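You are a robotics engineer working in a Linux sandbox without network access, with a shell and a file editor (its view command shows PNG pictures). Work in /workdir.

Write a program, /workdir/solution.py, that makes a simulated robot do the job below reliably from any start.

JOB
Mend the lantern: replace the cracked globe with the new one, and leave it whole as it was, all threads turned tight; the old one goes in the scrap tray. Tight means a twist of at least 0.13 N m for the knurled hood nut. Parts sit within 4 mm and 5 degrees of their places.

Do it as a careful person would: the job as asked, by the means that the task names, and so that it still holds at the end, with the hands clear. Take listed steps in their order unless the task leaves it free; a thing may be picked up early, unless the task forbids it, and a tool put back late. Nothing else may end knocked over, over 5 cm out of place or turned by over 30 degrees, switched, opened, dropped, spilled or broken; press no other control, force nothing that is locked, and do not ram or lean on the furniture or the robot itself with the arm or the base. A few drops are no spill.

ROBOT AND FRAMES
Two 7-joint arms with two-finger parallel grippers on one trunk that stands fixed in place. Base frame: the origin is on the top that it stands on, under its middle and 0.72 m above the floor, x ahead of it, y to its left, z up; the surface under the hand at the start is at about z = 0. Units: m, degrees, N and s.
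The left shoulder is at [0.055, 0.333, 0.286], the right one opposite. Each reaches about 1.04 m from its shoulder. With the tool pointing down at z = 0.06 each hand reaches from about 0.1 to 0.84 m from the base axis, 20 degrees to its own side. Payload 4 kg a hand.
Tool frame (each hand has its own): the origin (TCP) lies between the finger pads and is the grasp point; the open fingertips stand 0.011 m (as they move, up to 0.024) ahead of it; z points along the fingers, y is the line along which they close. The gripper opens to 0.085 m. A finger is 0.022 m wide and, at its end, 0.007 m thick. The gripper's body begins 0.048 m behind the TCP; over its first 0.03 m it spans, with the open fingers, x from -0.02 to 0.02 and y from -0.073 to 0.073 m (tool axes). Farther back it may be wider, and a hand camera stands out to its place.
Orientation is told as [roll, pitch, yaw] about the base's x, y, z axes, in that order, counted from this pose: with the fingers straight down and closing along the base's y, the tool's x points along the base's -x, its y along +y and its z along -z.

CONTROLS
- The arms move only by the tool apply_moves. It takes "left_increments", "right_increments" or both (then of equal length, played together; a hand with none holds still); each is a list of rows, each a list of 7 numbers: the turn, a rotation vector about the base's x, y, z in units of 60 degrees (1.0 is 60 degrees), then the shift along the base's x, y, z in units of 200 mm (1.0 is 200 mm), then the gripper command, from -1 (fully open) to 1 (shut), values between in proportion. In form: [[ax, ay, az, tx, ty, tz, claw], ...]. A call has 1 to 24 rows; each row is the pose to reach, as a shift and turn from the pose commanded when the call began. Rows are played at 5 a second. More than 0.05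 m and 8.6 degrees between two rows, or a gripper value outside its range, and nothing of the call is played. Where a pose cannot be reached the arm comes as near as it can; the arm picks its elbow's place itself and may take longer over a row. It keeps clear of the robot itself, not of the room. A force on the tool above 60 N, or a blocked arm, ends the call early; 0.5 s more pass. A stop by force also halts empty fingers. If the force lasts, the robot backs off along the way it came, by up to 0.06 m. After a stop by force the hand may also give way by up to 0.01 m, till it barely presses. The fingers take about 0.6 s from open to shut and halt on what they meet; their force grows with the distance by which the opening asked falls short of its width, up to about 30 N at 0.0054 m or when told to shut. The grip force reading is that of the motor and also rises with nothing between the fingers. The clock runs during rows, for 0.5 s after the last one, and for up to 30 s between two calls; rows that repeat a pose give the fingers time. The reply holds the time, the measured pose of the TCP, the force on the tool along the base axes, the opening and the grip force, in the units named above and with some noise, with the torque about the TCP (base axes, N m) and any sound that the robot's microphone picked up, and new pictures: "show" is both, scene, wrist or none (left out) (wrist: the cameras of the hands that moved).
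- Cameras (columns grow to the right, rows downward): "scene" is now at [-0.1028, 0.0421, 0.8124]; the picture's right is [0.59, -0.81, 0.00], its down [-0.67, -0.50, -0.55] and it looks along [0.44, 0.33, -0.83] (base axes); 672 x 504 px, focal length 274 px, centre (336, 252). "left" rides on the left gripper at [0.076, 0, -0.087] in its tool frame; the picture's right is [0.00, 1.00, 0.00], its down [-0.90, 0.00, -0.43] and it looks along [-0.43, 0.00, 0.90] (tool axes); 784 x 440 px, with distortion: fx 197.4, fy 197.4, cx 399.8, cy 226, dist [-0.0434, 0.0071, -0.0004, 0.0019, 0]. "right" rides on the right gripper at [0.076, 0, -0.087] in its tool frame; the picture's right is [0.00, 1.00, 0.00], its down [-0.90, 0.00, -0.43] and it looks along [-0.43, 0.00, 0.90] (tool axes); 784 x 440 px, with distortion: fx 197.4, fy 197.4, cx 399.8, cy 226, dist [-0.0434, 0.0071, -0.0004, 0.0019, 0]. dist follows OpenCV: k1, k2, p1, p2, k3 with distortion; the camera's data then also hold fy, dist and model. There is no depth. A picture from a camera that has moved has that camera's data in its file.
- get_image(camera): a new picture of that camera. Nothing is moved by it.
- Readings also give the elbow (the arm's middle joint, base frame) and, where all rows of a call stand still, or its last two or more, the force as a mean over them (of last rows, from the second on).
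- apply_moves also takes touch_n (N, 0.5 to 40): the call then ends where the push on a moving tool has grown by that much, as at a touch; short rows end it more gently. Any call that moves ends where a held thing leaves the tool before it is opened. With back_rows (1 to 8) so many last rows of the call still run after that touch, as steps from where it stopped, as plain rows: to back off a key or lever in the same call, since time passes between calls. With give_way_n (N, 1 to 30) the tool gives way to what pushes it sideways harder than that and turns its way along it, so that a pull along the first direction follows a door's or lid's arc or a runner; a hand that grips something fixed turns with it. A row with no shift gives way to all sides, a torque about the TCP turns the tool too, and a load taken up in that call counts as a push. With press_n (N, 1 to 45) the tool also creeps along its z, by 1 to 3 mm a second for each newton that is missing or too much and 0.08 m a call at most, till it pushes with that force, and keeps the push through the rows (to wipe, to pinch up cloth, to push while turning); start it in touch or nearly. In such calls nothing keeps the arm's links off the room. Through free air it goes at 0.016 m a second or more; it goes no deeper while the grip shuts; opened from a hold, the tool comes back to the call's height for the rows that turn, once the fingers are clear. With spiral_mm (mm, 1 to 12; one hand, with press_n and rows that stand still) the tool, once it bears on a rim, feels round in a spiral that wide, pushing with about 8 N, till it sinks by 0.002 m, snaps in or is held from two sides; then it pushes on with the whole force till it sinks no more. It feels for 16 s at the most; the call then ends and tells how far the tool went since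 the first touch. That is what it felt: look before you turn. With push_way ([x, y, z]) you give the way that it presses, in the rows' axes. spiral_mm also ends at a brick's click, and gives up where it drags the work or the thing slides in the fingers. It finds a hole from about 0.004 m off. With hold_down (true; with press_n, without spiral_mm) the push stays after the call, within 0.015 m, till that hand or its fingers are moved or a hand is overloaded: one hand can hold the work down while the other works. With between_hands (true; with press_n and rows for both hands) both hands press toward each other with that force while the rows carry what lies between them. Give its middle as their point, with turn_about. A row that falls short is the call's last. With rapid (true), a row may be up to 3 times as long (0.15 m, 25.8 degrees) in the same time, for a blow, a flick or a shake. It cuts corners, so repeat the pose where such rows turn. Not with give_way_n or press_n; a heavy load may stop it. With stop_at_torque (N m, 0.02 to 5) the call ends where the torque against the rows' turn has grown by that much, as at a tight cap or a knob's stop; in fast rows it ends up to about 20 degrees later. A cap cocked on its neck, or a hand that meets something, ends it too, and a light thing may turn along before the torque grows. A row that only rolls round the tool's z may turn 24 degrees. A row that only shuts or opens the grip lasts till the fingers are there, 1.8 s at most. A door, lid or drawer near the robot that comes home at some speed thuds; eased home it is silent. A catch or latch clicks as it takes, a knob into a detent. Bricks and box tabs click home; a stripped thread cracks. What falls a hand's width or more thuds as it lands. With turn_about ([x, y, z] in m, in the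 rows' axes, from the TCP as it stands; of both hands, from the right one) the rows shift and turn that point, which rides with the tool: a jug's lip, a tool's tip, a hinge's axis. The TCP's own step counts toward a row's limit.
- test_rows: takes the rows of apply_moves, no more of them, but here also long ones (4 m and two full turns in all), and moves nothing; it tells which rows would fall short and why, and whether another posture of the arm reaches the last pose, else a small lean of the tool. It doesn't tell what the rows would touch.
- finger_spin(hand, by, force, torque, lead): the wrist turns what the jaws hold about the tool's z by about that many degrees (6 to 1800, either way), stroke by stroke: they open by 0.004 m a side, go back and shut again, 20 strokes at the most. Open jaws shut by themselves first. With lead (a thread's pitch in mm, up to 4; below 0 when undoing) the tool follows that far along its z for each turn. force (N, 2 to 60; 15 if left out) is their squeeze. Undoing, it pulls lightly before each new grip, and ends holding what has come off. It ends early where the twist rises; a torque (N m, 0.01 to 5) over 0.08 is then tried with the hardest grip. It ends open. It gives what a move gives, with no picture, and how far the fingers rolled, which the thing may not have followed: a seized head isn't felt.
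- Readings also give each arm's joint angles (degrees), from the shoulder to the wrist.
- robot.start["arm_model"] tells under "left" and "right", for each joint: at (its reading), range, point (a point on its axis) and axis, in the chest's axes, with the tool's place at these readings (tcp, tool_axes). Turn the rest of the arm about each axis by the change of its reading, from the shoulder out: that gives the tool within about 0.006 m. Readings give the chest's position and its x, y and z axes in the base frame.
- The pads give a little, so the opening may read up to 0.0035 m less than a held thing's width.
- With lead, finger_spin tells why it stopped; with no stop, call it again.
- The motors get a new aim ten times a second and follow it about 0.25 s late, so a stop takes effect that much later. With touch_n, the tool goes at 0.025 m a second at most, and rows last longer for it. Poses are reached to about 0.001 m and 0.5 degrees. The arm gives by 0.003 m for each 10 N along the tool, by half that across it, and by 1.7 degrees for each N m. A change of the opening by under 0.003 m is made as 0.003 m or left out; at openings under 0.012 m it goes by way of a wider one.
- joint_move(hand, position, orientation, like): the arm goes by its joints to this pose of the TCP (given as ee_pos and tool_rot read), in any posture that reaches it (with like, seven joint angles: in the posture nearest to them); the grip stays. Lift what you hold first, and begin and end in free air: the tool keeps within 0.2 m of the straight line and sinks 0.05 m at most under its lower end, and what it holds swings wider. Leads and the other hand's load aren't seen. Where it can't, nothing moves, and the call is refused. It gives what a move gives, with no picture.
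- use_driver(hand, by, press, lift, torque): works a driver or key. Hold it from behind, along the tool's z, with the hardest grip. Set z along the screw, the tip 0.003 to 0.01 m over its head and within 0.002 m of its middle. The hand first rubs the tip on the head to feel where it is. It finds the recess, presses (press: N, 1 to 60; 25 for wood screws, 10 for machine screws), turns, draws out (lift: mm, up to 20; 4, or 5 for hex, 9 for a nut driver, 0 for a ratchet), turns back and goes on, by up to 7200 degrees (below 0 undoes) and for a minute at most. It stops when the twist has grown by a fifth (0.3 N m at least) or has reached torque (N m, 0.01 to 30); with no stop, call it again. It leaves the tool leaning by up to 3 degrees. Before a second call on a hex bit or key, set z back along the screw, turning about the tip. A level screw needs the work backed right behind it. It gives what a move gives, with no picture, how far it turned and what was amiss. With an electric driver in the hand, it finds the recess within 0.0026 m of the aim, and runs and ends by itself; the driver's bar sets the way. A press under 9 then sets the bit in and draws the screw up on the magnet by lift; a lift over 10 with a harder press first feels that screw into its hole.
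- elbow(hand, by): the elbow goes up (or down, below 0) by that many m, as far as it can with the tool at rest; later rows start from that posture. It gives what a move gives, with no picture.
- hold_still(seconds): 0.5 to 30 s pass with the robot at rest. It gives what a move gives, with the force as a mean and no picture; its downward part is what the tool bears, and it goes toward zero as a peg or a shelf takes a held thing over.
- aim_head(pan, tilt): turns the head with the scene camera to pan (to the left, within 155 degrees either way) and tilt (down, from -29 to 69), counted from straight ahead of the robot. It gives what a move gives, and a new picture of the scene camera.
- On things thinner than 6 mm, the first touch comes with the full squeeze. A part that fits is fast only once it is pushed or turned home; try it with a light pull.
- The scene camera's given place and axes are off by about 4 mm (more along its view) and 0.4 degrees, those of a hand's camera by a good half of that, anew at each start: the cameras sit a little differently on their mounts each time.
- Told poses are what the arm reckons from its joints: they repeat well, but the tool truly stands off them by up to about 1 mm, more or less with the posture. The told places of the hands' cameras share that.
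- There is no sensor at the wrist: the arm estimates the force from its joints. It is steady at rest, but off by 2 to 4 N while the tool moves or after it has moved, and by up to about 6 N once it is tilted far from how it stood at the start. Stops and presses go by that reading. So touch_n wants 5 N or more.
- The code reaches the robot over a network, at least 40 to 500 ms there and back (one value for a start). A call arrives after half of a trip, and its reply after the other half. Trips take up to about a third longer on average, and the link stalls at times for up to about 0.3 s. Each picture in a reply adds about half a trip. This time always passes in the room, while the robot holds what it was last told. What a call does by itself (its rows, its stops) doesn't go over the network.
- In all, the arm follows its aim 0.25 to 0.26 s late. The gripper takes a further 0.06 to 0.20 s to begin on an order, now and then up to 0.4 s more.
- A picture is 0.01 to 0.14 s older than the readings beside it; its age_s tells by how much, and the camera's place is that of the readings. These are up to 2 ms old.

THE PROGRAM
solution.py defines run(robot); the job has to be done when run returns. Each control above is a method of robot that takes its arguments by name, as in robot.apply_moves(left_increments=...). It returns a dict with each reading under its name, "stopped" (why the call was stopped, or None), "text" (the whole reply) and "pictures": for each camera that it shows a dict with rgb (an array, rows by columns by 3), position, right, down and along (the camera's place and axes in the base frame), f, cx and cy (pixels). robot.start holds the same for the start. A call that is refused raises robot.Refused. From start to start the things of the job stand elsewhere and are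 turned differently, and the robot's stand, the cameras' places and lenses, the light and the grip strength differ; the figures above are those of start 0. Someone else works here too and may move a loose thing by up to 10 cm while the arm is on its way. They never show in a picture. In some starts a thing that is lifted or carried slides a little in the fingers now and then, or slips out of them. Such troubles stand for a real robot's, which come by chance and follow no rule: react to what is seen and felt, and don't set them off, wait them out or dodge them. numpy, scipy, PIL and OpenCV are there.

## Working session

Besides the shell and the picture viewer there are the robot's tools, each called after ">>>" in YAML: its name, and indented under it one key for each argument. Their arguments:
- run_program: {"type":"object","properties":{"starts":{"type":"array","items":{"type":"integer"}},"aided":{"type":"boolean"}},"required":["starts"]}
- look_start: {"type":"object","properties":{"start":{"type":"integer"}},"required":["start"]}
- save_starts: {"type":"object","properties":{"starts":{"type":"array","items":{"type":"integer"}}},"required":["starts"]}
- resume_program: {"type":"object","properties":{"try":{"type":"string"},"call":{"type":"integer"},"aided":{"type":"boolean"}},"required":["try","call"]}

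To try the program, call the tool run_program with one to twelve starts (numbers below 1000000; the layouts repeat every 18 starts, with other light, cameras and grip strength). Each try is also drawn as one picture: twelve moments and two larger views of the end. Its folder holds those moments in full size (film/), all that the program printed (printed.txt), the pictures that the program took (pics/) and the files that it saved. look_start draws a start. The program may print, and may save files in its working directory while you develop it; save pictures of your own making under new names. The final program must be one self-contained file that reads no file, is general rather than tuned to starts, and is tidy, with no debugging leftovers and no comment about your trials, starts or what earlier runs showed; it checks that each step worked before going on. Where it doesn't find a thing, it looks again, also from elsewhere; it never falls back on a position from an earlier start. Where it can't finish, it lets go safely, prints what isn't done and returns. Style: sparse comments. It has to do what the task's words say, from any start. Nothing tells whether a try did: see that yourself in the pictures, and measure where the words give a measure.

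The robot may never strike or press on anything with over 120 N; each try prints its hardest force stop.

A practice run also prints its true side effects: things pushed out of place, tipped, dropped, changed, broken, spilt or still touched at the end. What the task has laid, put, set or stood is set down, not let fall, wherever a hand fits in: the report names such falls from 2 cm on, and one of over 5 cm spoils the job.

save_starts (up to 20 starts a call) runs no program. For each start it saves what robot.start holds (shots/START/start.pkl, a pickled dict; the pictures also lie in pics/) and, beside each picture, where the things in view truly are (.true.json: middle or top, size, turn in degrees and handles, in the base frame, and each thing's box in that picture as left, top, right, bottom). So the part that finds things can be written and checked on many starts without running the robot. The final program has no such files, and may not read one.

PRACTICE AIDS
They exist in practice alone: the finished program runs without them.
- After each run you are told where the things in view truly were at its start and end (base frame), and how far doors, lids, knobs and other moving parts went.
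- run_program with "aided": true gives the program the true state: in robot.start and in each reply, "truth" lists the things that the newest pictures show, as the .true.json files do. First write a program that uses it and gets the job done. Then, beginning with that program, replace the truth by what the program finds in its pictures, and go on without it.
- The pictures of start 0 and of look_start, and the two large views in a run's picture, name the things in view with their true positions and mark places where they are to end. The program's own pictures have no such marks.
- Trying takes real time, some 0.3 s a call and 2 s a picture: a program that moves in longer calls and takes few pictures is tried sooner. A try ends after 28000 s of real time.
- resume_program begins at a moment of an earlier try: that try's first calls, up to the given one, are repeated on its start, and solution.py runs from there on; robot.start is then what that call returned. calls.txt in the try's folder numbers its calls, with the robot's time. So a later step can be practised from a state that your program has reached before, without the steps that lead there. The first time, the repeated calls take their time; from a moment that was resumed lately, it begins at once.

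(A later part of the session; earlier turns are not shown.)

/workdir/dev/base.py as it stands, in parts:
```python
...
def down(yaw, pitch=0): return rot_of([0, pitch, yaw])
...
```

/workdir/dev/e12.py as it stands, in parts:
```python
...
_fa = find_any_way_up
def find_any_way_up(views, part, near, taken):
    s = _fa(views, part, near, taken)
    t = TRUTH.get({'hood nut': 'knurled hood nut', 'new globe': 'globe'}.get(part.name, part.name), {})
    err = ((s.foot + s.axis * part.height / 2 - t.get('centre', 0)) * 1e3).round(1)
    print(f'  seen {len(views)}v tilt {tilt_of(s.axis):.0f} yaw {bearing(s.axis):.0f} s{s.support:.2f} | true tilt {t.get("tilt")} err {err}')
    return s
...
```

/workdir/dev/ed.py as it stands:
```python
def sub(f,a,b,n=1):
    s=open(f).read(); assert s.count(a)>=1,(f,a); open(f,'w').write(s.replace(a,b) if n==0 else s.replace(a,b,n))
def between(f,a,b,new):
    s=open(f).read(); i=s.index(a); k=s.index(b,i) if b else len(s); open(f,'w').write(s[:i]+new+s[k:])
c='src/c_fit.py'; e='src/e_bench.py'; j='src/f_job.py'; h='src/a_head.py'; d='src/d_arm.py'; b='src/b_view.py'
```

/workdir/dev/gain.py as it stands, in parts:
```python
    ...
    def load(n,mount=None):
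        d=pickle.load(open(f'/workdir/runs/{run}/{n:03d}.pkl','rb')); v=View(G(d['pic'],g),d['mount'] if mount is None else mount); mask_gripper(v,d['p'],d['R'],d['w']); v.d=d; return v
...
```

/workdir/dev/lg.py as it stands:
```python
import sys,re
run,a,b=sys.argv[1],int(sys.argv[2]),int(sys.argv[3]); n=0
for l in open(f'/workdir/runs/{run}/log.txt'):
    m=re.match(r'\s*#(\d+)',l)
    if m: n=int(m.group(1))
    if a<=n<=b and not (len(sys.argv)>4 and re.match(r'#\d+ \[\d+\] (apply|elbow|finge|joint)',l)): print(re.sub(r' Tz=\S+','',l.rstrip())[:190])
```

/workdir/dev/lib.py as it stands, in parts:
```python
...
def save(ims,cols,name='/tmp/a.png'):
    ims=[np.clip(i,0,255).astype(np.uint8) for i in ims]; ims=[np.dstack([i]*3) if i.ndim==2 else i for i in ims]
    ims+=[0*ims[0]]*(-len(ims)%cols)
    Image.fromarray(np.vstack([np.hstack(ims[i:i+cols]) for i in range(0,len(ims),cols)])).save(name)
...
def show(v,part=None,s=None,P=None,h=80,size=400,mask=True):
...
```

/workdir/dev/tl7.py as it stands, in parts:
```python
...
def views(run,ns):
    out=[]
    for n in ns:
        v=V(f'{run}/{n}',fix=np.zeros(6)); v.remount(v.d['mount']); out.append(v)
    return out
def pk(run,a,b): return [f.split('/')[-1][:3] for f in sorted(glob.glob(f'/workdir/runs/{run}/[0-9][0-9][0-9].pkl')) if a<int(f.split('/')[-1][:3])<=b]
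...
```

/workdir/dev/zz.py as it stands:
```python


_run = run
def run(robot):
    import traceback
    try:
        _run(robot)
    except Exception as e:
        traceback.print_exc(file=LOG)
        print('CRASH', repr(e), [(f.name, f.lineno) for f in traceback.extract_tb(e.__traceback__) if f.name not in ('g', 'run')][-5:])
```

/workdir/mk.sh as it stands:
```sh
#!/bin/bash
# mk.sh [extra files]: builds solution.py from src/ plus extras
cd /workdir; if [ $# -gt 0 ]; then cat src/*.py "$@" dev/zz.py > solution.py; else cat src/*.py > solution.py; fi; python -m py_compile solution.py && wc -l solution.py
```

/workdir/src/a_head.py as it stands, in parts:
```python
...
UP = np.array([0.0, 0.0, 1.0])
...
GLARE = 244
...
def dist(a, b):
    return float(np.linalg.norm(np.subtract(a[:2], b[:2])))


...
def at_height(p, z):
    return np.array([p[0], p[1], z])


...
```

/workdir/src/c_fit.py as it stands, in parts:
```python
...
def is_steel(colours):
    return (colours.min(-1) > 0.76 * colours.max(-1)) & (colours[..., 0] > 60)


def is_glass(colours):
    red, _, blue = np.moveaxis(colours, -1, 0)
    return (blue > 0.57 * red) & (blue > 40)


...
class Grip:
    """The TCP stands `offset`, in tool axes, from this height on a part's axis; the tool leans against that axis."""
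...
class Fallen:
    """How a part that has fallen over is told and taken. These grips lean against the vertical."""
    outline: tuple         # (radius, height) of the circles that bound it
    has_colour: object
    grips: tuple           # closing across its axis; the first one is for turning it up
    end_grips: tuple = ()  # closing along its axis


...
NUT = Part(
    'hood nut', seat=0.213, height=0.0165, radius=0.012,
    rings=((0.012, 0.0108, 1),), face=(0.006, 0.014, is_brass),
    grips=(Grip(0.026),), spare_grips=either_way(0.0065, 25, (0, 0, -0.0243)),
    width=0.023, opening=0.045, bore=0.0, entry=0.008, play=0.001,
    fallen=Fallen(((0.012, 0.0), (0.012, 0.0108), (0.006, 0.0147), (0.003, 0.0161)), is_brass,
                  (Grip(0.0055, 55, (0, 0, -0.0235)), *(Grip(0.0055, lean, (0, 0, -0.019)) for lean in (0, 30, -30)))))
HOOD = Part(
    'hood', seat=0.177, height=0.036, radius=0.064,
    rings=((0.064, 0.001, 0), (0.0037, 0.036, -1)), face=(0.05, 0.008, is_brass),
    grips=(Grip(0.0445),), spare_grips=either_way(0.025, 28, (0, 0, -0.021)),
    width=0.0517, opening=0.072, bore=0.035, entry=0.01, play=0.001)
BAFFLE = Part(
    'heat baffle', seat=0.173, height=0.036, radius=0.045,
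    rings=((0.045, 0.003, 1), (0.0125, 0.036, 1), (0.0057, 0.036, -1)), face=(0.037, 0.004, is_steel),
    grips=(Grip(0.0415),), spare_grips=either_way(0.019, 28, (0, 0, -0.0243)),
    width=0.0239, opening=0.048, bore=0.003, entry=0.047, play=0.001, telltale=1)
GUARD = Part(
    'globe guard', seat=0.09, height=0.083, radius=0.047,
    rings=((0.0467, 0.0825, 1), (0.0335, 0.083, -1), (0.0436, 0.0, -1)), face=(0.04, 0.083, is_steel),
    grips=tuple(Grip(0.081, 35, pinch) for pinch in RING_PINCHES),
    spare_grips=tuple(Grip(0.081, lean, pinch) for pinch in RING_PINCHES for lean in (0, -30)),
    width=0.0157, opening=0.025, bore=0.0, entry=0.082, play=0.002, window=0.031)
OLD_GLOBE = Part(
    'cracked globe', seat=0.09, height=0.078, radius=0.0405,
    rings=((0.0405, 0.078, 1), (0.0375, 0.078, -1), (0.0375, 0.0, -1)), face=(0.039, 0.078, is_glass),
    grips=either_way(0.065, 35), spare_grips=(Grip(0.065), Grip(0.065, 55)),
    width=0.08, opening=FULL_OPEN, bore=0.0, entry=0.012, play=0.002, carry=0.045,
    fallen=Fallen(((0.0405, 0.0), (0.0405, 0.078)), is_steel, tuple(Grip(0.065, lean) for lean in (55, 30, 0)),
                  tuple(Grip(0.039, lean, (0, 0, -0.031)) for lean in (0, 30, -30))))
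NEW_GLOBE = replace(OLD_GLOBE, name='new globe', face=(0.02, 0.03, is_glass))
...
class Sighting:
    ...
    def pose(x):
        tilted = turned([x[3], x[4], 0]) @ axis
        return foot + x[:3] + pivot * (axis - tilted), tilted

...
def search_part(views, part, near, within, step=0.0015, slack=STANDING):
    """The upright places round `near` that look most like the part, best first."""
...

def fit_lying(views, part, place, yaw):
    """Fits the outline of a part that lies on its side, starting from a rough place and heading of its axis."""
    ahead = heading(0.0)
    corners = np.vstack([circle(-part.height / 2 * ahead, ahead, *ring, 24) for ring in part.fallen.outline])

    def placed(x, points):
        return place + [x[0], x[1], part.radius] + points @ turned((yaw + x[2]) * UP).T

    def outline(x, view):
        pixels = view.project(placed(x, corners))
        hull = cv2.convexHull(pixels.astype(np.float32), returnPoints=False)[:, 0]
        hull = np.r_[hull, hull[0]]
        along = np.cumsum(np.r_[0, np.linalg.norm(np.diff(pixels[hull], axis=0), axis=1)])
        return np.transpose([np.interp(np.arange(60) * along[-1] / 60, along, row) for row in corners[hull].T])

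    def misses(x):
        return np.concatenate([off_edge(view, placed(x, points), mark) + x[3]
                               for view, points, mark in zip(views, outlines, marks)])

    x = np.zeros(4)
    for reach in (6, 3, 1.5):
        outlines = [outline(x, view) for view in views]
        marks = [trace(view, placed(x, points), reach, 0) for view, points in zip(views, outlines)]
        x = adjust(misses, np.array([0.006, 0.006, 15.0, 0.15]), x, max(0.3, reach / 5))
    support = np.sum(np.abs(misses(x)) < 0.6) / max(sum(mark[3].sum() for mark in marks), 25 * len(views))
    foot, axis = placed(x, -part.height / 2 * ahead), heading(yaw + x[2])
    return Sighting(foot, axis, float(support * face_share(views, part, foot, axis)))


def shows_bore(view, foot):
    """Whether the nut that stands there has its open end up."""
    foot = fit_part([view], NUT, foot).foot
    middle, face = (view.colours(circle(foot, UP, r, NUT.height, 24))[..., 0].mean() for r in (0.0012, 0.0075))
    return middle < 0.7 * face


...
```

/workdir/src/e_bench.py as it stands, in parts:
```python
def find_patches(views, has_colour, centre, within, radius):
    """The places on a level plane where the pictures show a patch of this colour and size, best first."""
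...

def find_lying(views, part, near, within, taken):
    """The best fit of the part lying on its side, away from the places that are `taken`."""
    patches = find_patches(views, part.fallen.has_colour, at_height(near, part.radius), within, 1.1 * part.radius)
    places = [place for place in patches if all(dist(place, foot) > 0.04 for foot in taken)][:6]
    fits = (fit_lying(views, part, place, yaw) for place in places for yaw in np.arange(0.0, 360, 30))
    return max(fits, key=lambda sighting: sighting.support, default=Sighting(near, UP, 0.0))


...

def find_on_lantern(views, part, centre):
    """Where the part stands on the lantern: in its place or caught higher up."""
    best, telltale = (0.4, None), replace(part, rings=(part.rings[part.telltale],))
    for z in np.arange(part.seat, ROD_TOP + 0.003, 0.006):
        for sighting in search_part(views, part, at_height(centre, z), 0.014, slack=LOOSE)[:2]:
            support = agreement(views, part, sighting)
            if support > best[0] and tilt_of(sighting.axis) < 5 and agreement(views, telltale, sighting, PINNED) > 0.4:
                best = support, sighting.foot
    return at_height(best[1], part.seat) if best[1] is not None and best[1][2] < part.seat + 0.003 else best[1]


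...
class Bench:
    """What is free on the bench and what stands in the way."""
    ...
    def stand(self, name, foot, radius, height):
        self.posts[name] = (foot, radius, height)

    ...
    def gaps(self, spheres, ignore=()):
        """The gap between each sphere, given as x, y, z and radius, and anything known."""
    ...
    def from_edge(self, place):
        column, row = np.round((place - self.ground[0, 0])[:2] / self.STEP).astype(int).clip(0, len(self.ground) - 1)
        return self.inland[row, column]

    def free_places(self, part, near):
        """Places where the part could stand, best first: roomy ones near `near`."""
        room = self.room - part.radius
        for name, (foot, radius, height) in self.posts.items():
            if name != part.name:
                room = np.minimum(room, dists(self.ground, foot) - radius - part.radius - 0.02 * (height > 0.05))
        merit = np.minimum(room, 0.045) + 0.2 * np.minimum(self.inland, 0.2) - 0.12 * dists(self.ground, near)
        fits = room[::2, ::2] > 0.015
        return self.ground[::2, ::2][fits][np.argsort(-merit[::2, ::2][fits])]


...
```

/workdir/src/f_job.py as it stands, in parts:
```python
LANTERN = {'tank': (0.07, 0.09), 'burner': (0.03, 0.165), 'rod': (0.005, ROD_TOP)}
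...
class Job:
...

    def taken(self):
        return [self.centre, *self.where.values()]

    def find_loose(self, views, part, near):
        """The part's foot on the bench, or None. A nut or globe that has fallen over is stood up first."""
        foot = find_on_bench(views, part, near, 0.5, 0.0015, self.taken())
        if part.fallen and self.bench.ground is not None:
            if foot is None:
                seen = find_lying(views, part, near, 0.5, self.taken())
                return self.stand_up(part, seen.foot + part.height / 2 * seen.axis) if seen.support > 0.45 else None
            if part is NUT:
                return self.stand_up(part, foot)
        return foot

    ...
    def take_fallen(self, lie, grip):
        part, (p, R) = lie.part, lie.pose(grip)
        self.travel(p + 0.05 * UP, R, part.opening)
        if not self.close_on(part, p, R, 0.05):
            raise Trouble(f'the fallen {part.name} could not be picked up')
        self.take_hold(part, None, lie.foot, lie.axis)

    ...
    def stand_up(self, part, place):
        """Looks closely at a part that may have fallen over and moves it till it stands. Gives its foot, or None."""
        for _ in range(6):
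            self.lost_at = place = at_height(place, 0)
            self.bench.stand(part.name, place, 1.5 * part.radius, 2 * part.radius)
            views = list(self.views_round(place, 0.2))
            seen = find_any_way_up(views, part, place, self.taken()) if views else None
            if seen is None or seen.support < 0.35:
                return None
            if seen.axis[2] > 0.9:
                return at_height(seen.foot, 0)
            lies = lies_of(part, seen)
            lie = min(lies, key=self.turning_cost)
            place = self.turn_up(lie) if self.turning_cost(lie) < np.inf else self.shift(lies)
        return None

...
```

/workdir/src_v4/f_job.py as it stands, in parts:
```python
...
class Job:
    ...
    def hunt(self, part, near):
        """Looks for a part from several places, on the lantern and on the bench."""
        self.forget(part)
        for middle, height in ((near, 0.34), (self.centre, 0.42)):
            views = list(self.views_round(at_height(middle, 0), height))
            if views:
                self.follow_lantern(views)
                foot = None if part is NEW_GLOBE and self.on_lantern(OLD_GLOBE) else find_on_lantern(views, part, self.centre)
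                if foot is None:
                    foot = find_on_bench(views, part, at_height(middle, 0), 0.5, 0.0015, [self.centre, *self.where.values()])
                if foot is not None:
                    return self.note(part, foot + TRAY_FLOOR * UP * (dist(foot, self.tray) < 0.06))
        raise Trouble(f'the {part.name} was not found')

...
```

```bash
cd /workdir && python - <<'E'
exec(open('/workdir/dev/ed.py').read())
sub(c,'''def is_glass(colours):''','''def is_lit_glass(colours):
    red, green, _ = np.moveaxis(colours, -1, 0)
    return is_steel(colours) & (red > 112) & ((green > 1.02 * red) | (red > GLARE))


def is_glass(colours):''')
sub(c,"(0.0405, 0.078)), is_steel, tuple(","(0.0405, 0.078)), is_lit_glass, tuple(")
sub(c,"max(sum(mark[3].sum() for mark in marks), 25 * len(views))\n    foot, axis","max(sum(mark[3].sum() for mark in marks), 100)\n    foot, axis")
between(e,'def find_lying(','def find_on_lantern(','''def find_lying(views, part, near, within, bench):
    """The best fit of the part lying on its side on the bench."""
    patches = find_patches(views, part.fallen.has_colour, at_height(near, part.radius), within, 1.1 * part.radius)
    places = [place for place in patches if bench.is_vacant(place, part)][:6]
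    fits = (fit_lying(views, part, place, yaw) for place in places for yaw in np.arange(0.0, 360, 30))
    return max(fits, key=lambda sighting: sighting.support, default=Sighting(near, UP, 0.0))


def find_any_way_up(views, part, near, bench):
    """The part as close pictures show it: upright, on its side or upside down."""
    seen = max(search_part(views, part, near, 0.06) + [find_lying(views, part, near, 0.15, bench)],
               key=lambda sighting: sighting.support)
    if part is NUT and seen.axis[2] > 0.9:
        if shows_bore(min(views, key=lambda view: np.linalg.norm(view.eye - seen.foot)), seen.foot):
            return replace(seen, foot=seen.foot + part.height * UP, axis=-UP)
    return seen


''')
sub(e,'''    def free_places(self''','''    def is_vacant(self, place, part):
        """Whether the place is on the bench and outside everything but the part and the tray."""
        point = np.r_[at_height(place, part.radius), 0][None]
        return self.from_edge(place) > 0 and self.gaps(point, (part.name, 'tray')).min() > 0

    def free_places(self''')
sub(j,'''    def taken(self):
        return [self.centre, *self.where.values()]

''','')
sub(j,"0.0015, self.taken())","0.0015, [self.centre, *self.where.values()])")
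sub(j,"find_lying(views, part, near, 0.5, self.taken())","find_lying(views, part, near, 0.5, self.bench)")
sub(j,"find_any_way_up(views, part, place, self.taken())","find_any_way_up(views, part, place, self.bench)")
E
cat > dev/tl9.py <<'E'
__name__='x'
exec(open('/workdir/dev/tl7.py').read())
import time
NAMES={'globe':NEW_GLOBE,'cracked globe':OLD_GLOBE,'knurled hood nut':NUT,'lantern hood':HOOD,'heat baffle':BAFFLE,'globe guard':GUARD}
class A:
    def __init__(s,side,y): s.side=side; s.base=np.array([.055,y,0])
def bench_of(run,T):
    B=Bench([A('left',.333),A('right',-.333)])
    B.ground,B.room,cl=pickle.load(open(f'/workdir/runs/{run}/map.pk','rb')); B.clutter=cKDTree(cl)
    hull=np.zeros(B.room.shape,np.uint8); cv2.fillConvexPoly(hull,cv2.convexHull(np.argwhere(B.room>0)[:,::-1].astype(np.int32)),1)
    B.inland=ndimage.distance_transform_edt(hull)*.01
    for n,sz in LANTERN.items(): B.stand(n,at_height(T['storm lantern']['centre'],0),*sz)
    for n,p in NAMES.items():
        if n in T and T[n]['tilt']<10: B.stand(p.name,np.array(T[n]['centre'])-p.height/2*UP,p.radius,p.height)
    return B
def truth_upto(run,n):
    T={}
    for k in pk(run,0,n):
        for t in pickle.load(open(f'/workdir/runs/{run}/{k}.pkl','rb'))['truth'] or []: T[t['name']]=t
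    return T
def rounds2(run,keys):
    L=open(f'/workdir/runs/{run}/log.txt').read().split('\n'); out=[]; a=0
    for l in L:
        m=re.match(r'#(\d+) \[\d+\] ([a-z_]+)\(',l)
        if m:
            n=int(m[1])
            if m[2] in keys and pk(run,a,n): out.append(pk(run,a,n))
            a=n
    return out
if len(sys.argv)>1:
 for run in sorted(glob.glob('/workdir/runs/'+sys.argv[1]+'*')):
    run=run.split('/')[-1]
    for ns in rounds2(run,('follow_lantern',)):
        T=truth_upto(run,int(ns[-1])); vs=views(run,ns[-6:]); B=bench_of(run,T)
        for n in ('globe','cracked globe','knurled hood nut'):
            t=T.get(n)
            if not t or not 60<t['tilt']<120 or not 0<t['centre'][2]<.06: continue
            part=NAMES[n]; c=np.array(t['centre']); t0=time.time()
            s=find_lying(vs,part,at_height(c+[.05,.03,0],0),.5,B)
            P=[p for p in find_patches(vs,part.fallen.has_colour,at_height(c+[.05,.03,0],part.radius),.5,1.1*part.radius) if B.is_vacant(p,part)]
            print(run,ns[-1],len(vs),part.name[:8],c,'rank',[i for i,p in enumerate(P) if dist(p,c)<.03],len(P),'s',round(s.support,2),'err',round(1e3*dist(s.foot+s.axis*part.height/2,c)),f'{time.time()-t0:.0f}s')
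E
python dev/tl9.py 036
```

```text
036_start300 066 6 new glob [0.49 0.35 0.04] rank [0] 2 s 0.79 err 1 2s
036_start300 194 6 new glob [0.49 0.35 0.04] rank [] 0 s 0.0 err 58 0s
036_start300 293 6 new glob [0.49 0.35 0.04] rank [] 2 s 0.27 err 537 2s
036_start300 451 4 hood nut [0.73 0.55 0.01] rank [0] 2 s 0.7 err 2 2s
036_start301 063 6 new glob [0.48 0.31 0.04] rank [0] 1 s 0.93 err 1 1s
036_start301 078 6 new glob [0.48 0.31 0.04] rank [0] 1 s 0.81 err 0 1s
036_start301 092 6 new glob [0.48 0.31 0.04] rank [0] 1 s 0.92 err 1 1s
036_start301 107 6 new glob [0.48 0.31 0.04] rank [0] 3 s 0.81 err 0 3s
036_start301 121 6 new glob [0.48 0.31 0.04] rank [0] 1 s 0.9 err 1 1s
036_start301 136 6 new glob [0.48 0.31 0.04] rank [0] 1 s 0.82 err 0 1s
036_start301 150 6 new glob [0.48 0.31 0.04] rank [0] 1 s 0.88 err 1 1s
036_start301 165 6 new glob [0.48 0.31 0.04] rank [0] 4 s 0.77 err 0 4s
036_start302 061 5 new glob [0.15 0.27 0.04] rank [0] 3 s 0.35 err 12 3s
036_start302 075 6 new glob [0.15 0.27 0.04] rank [0] 4 s 0.25 err 190 4s
036_start302 088 5 new glob [0.15 0.27 0.04] rank [0] 3 s 0.38 err 16 3s
036_start302 102 6 new glob [0.15 0.27 0.04] rank [0] 4 s 0.23 err 521 4s
036_start302 115 5 new glob [0.15 0.27 0.04] rank [0] 2 s 0.34 err 12 2s
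036_start302 129 6 new glob [0.15 0.27 0.04] rank [0] 3 s 0.21 err 524 3s
036_start302 142 5 new glob [0.15 0.27 0.04] rank [0] 3 s 0.63 err 2 3s
036_start302 156 6 new glob [0.15 0.27 0.04] rank [0] 4 s 0.23 err 522 4s
036_start305 191 6 hood nut [0.37 0.3  0.01] rank [0] 7 s 0.64 err 3 7s
036_start305 213 6 hood nut [0.37 0.3  0.01] rank [0] 18 s 0.61 err 3 6s
036_start305 235 6 hood nut [0.37 0.3  0.01] rank [0] 12 s 0.57 err 3 6s
036_start305 257 6 hood nut [0.37 0.3  0.01] rank [0] 17 s 0.74 err 3 7s
036_start309 062 6 new glob [0.07 0.21 0.04] rank [0] 1 s 0.94 err 2 1s
036_start309 076 6 new glob [0.07 0.21 0.04] rank [0] 2 s 0.3 err 28 2s
036_start309 091 6 new glob [0.07 0.21 0.04] rank [0] 2 s 0.92 err 2 2s
036_start309 105 6 new glob [0.07 0.21 0.04] rank [0] 2 s 0.33 err 24 2s
036_start309 120 6 new glob [0.07 0.21 0.04] rank [0] 1 s 0.92 err 2 1s
036_start309 134 6 new glob [0.07 0.21 0.04] rank [0] 2 s 0.3 err 30 2s
036_start309 149 6 new glob [0.07 0.21 0.04] rank [0] 1 s 0.91 err 2 1s
036_start309 163 6 new glob [0.07 0.21 0.04] rank [0] 2 s 0.33 err 24 2s
036_start311 148 5 hood nut [ 0.26 -0.12  0.01] rank [0] 8 s 0.6 err 2 6s
036_start311 166 6 hood nut [ 0.26 -0.12  0.01] rank [0] 11 s 0.68 err 1 7s
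036_start311 264 5 hood nut [0.16 0.05 0.01] rank [0] 16 s 0.7 err 1 7s
036_start311 283 6 hood nut [0.16 0.05 0.01] rank [0] 20 s 0.77 err 1 7s
036_start311 302 6 hood nut [0.16 0.05 0.01] rank [0] 24 s 0.71 err 1 7s
036_start311 321 6 hood nut [0.16 0.05 0.01] rank [0] 22 s 0.69 err 1 7s
036_start322 279 4 hood nut [0.65 0.45 0.01] rank [0] 11 s 0.64 err 1 5s
036_start322 415 4 hood nut [0.75 0.45 0.01] rank [0] 7 s 0.66 err 1 5s
```

```bash
cd /workdir && cat > dev/tl10.py <<'E'
import sys; _a=sys.argv; sys.argv=_a[:1]
exec(open('/workdir/dev/tl9.py').read())
cases=[]
for run in sorted(glob.glob('/workdir/runs/036*')):
    run=run.split('/')[-1]; k=0
    for ns in rounds2(run,('follow_lantern',)):
        T=truth_upto(run,int(ns[-1]))
        t=T['globe']
        if t['tilt']==90 and k<(1 if '300' in run else 4):
            k+=1; cases.append((run,views(run,ns[-6:]),bench_of(run,T),t))
src=open('/workdir/src/c_fit.py').read(); a=src.index('def fit_lying'); b=src.index('def shows_bore'); F=src[a:b]
for name,G in (('base',F),('signed',F.replace('reach, 0) for','reach, 1) for')),('r10',F.replace('(6, 3, 1.5)','(10, 6, 3, 1.5)')),('both',F.replace('reach, 0) for','reach, 1) for').replace('(6, 3, 1.5)','(10, 6, 3, 1.5)'))):
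    exec(G); out=[]
    for run,vs,B,t in cases:
        c=np.array(t['centre']); part=NEW_GLOBE
        P=[p for p in find_patches(vs,part.fallen.has_colour,at_height(c+[.05,.03,0],part.radius),.5,1.1*part.radius) if B.is_vacant(p,part)]
        s=find_lying(vs,part,at_height(c+[.05,.03,0],0),.5,B)
        out.append(f'{1e3*dist(P[0],c):.0f}:{s.support:.2f}/{1e3*dist(s.foot+s.axis*part.height/2,c):.0f}')
    print(name,*out)
E
python dev/tl10.py
```

```text
base 0:0.79/1 5:0.93/1 7:0.81/0 5:0.92/1 7:0.81/0 21:0.35/12 16:0.25/190 21:0.38/16 16:0.23/521 16:0.94/2 25:0.30/28 16:0.92/2 20:0.33/24
signed 0:0.77/1 5:0.94/1 7:0.82/0 5:0.93/1 7:0.82/0 21:0.25/12 16:0.17/194 21:0.27/16 16:0.15/548 16:0.96/2 25:0.29/21 16:0.94/2 20:0.27/19
r10 0:0.79/1 5:0.93/1 7:0.81/0 5:0.93/1 7:0.82/0 21:0.68/2 16:0.23/195 21:0.64/2 16:0.25/557 16:0.94/2 25:0.32/24 16:0.92/2 20:0.74/2
both 0:0.77/1 5:0.94/1 7:0.80/0 5:0.92/1 7:0.82/0 21:0.64/2 16:0.20/200 21:0.60/2 16:0.17/192 16:0.96/2 25:0.77/2 16:0.94/2 20:0.74/2
```

```bash
cd /workdir && python - <<'E'
exec(open('/workdir/dev/ed.py').read())
sub(c,"    for reach in (6, 3, 1.5):\n        outlines","    for reach in (6, 3, 1.5) if part is NUT else (10, 6, 3, 1.5):\n        outlines")
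sub(c,"placed(x, points), reach, 0) for","placed(x, points), reach, 0 if part is NUT else 1) for")
sub(c,"*(Grip(0.0055, lean, (0, 0, -0.019)) for lean in (0, 30, -30)))))","*(Grip(0.0055, lean, (0, 0, -0.019)) for lean in (0, 30, -30))),\n                  tuple(Grip(0.0082, lean, (0, 0, -0.019)) for lean in (0, 30, -30))))")
sub(c,"    end_grips: tuple = ()  # closing along its axis","    end_grips: tuple       # closing along its axis")
sub(j,"""        part, (p, R) = lie.part, lie.pose(grip)
        self.travel""","""        p, R = lie.pose(grip)
        part = replace(lie.part, width=lie.part.height) if grip in lie.part.fallen.end_grips else lie.part
        self.travel""")
E
grep -n "end_grips" src/*.py; python dev/lg.py 036_start314 0 9999 q | grep -n "TROUBLE\|close_on\|take_fallen\|shift\|stand_up\|turn_up" | head -30
```

```text
src/c_fit.py:50:    end_grips: tuple       # closing along its axis
src/e_bench.py:255:        R = attitude(self.yaw + 90 * (grip in self.part.fallen.end_grips), grip.lean)
src/f_job.py:606:        part = replace(lie.part, width=lie.part.height) if grip in lie.part.fallen.end_grips else lie.part
src/f_job.py:634:        ways = [(lie, grip) for lie in lies for grip in part.fallen.grips + part.fallen.end_grips]
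18:#47 [91] close_on(new globe,[118.0,127.4,65.0],..,0.0400) -> True
25:TROUBLE on purpose
55:TROUBLE on purpose
61:#183 [386] close_on(hood nut,[420.7,-331.2,28.7],..,0.0500) -> False
62:TROUBLE the fallen hood nut could not be picked up
66:#219 [456] close_on(hood nut,[422.1,-333.5,30.6],..,0.0500) -> False
67:TROUBLE the fallen hood nut could not be picked up
72:#256 [529] close_on(hood nut,[421.1,-334.5,31.0],..,0.0500) -> False
73:TROUBLE the fallen hood nut could not be picked up
78:#292 [597] close_on(hood nut,[421.2,-334.3,31.4],..,0.0500) -> False
79:TROUBLE the fallen hood nut could not be picked up
```

```bash
cd /workdir && python dev/lg.py 036_start314 170 186 | cut -c1-200; grep "seen" runs/036_start314/printed.txt | tail -5; grep -m1 survey runs/036_start314/log.txt; cat > /tmp/s.py <<'E'
import sys; sys.argv=sys.argv[:1]
exec(open('/workdir/dev/tl9.py').read())
run='036_start314'; ns=pk(run,150,180); vs=views(run,ns)[-6:]
T=truth_upto(run,180); c=np.array(T['knurled hood nut']['centre']); print(T['knurled hood nut'],T['scrap'])
save([show(v,P=c,h=50,size=300,mask=False) for v in vs],3)
E
python /tmp/s.py
```

```text
#170 [360] apply r p=[409.8,-331.3,199.7] r=[-0.1,9.5,69.7] F=[0.3,0.6,0.5] w=60.8 q=[49,22,56,111,-10,59,-100]
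#171 [362] elbow r p=[411.2,-331.8,200.6] r=[0.0,9.7,69.9] F=[-0.5,0.3,0.1] w=60.8 q=[26,17,24,110,3,58,-114] right hand out of reach, approached as far as the arm can: row 1
#173 [365] apply r p=[405.0,-331.8,196.4] r=[1.7,-4.6,169.0] F=[-0.6,0.8,0.4] w=60.8 q=[3,16,4,110,0,59,-10]
#174 [369] apply r p=[409.6,-331.0,199.1] r=[-4.0,7.3,-91.5] F=[-3.1,0.6,-1.4] w=60.8 q=[-19,17,-16,109,-3,58,94]
#175 [370] apply r p=[410.5,-332.3,200.0] r=[-0.1,10.2,-70.3] F=[-0.5,0.0,-0.5] w=60.8 q=[-25,18,-21,109,-3,58,116]
#177 [375] apply r p=[410.5,-332.2,199.7] r=[-0.2,10.2,-70.3] F=[-1.1,0.3,-0.2] w=45.0 q=[-25,18,-21,109,-3,59,116]
#178 [379] apply r p=[422.0,-330.2,95.6] r=[-8.4,-25.7,-164.5] F=[0.1,1.4,0.1] w=45.0 q=[3,42,7,94,-5,71,19]
#179 [380] apply r p=[420.3,-331.1,78.5] r=[0.0,-29.9,-179.9] F=[-1.2,1.2,-0.2] w=45.0 q=[7,46,11,92,-7,73,7]
   #180 T knurled hood nut [0.414, -0.331, 0.01] yaw 88.0 tilt 155
#180 [382] apply r p=[420.4,-331.2,50.0] r=[0.0,-30.0,-180.0] F=[-0.6,0.4,-0.7] w=45.0 q=[6,49,11,92,-7,70,7] stopped in row 10 (right hand): TOUCH
#181 [383] apply r p=[420.5,-331.0,54.0] r=[0.0,-30.0,-179.9] F=[-1.7,0.2,-1.4] w=45.0 q=[6,49,11,92,-7,70,7]
   #182 T knurled hood nut [0.415, -0.332, 0.009] yaw 87.0 tilt 164
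#182 [385] apply r p=[420.6,-331.1,49.3] r=[0.0,-30.0,-179.9] F=[-1.7,0.2,0.1] w=45.0 q=[6,49,11,92,-7,70,7] stopped in row 4 (right hand): TOUCH
#182 [385] feel_down(0.0498,0) -> 0.0206
#183 [386] apply r p=[420.4,-331.0,120.1] r=[0.0,-29.9,-179.9] F=[0.3,1.2,-1.7] w=45.0 q=[7,42,11,90,-6,78,6]
#183 [386] close_on(hood nut,[420.7,-331.2,28.7],..,0.0500) -> False
TROUBLE the fallen hood nut could not be picked up
#184 [388] apply r p=[411.2,-332.1,339.0] r=[-0.1,10.0,179.6] F=[0.1,-0.3,-0.3] w=45.0 q=[10,-2,11,103,0,68,0]
#186 [392] apply r p=[449.8,-556.7,340.9] r=[0.1,14.8,-150.6] F=[-0.9,1.0,-0.7] w=45.0 q=[-26,15,18,86,-19,77,77]
  seen 6v tilt 180 yaw -180 s0.50 | true tilt 150 err [-3.8 -0.2 -0.5]
  seen 6v tilt 180 yaw -180 s0.65 | true tilt 164 err [-2.4 -1.5  2.4]
  seen 6v tilt 180 yaw -180 s0.69 | true tilt 165 err [-2.4 -1.5  2.8]
  seen 6v tilt 180 yaw -180 s0.69 | true tilt 168 err [-2.3 -0.3  3.2]
#30 [60] survey() -> None C [211.7,-42.6,0.0] tray [435.2,-240.6,4.0] globe [193.5,153.4,0.0]
{'name': 'knurled hood nut', 'centre': [0.415, -0.331, 0.01], 'size': [0.024, 0.024, 0.016], 'yaw': 89.0, 'tilt': 150, 'foot_top_z': [-0.005, 0.025]} {'name': 'scrap', 'top': [0.439, -0.239, 0.004], 'size': [0.144, 0.134], 'yaw': 135.0}
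```

View /tmp/a.png

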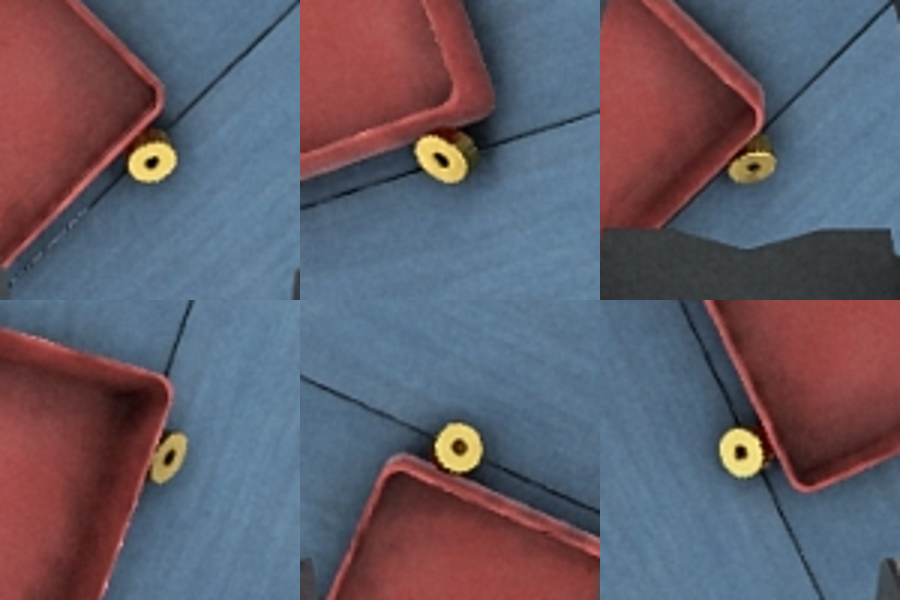

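```bash
cd /workdir && sed -i 's/def find_any_way_up(views, part, near, taken):/def find_any_way_up(views, part, near, taken):/' dev/e12.py && ./mk.sh dev/dbg.py dev/e12.py
```

```text
1898 solution.py
```

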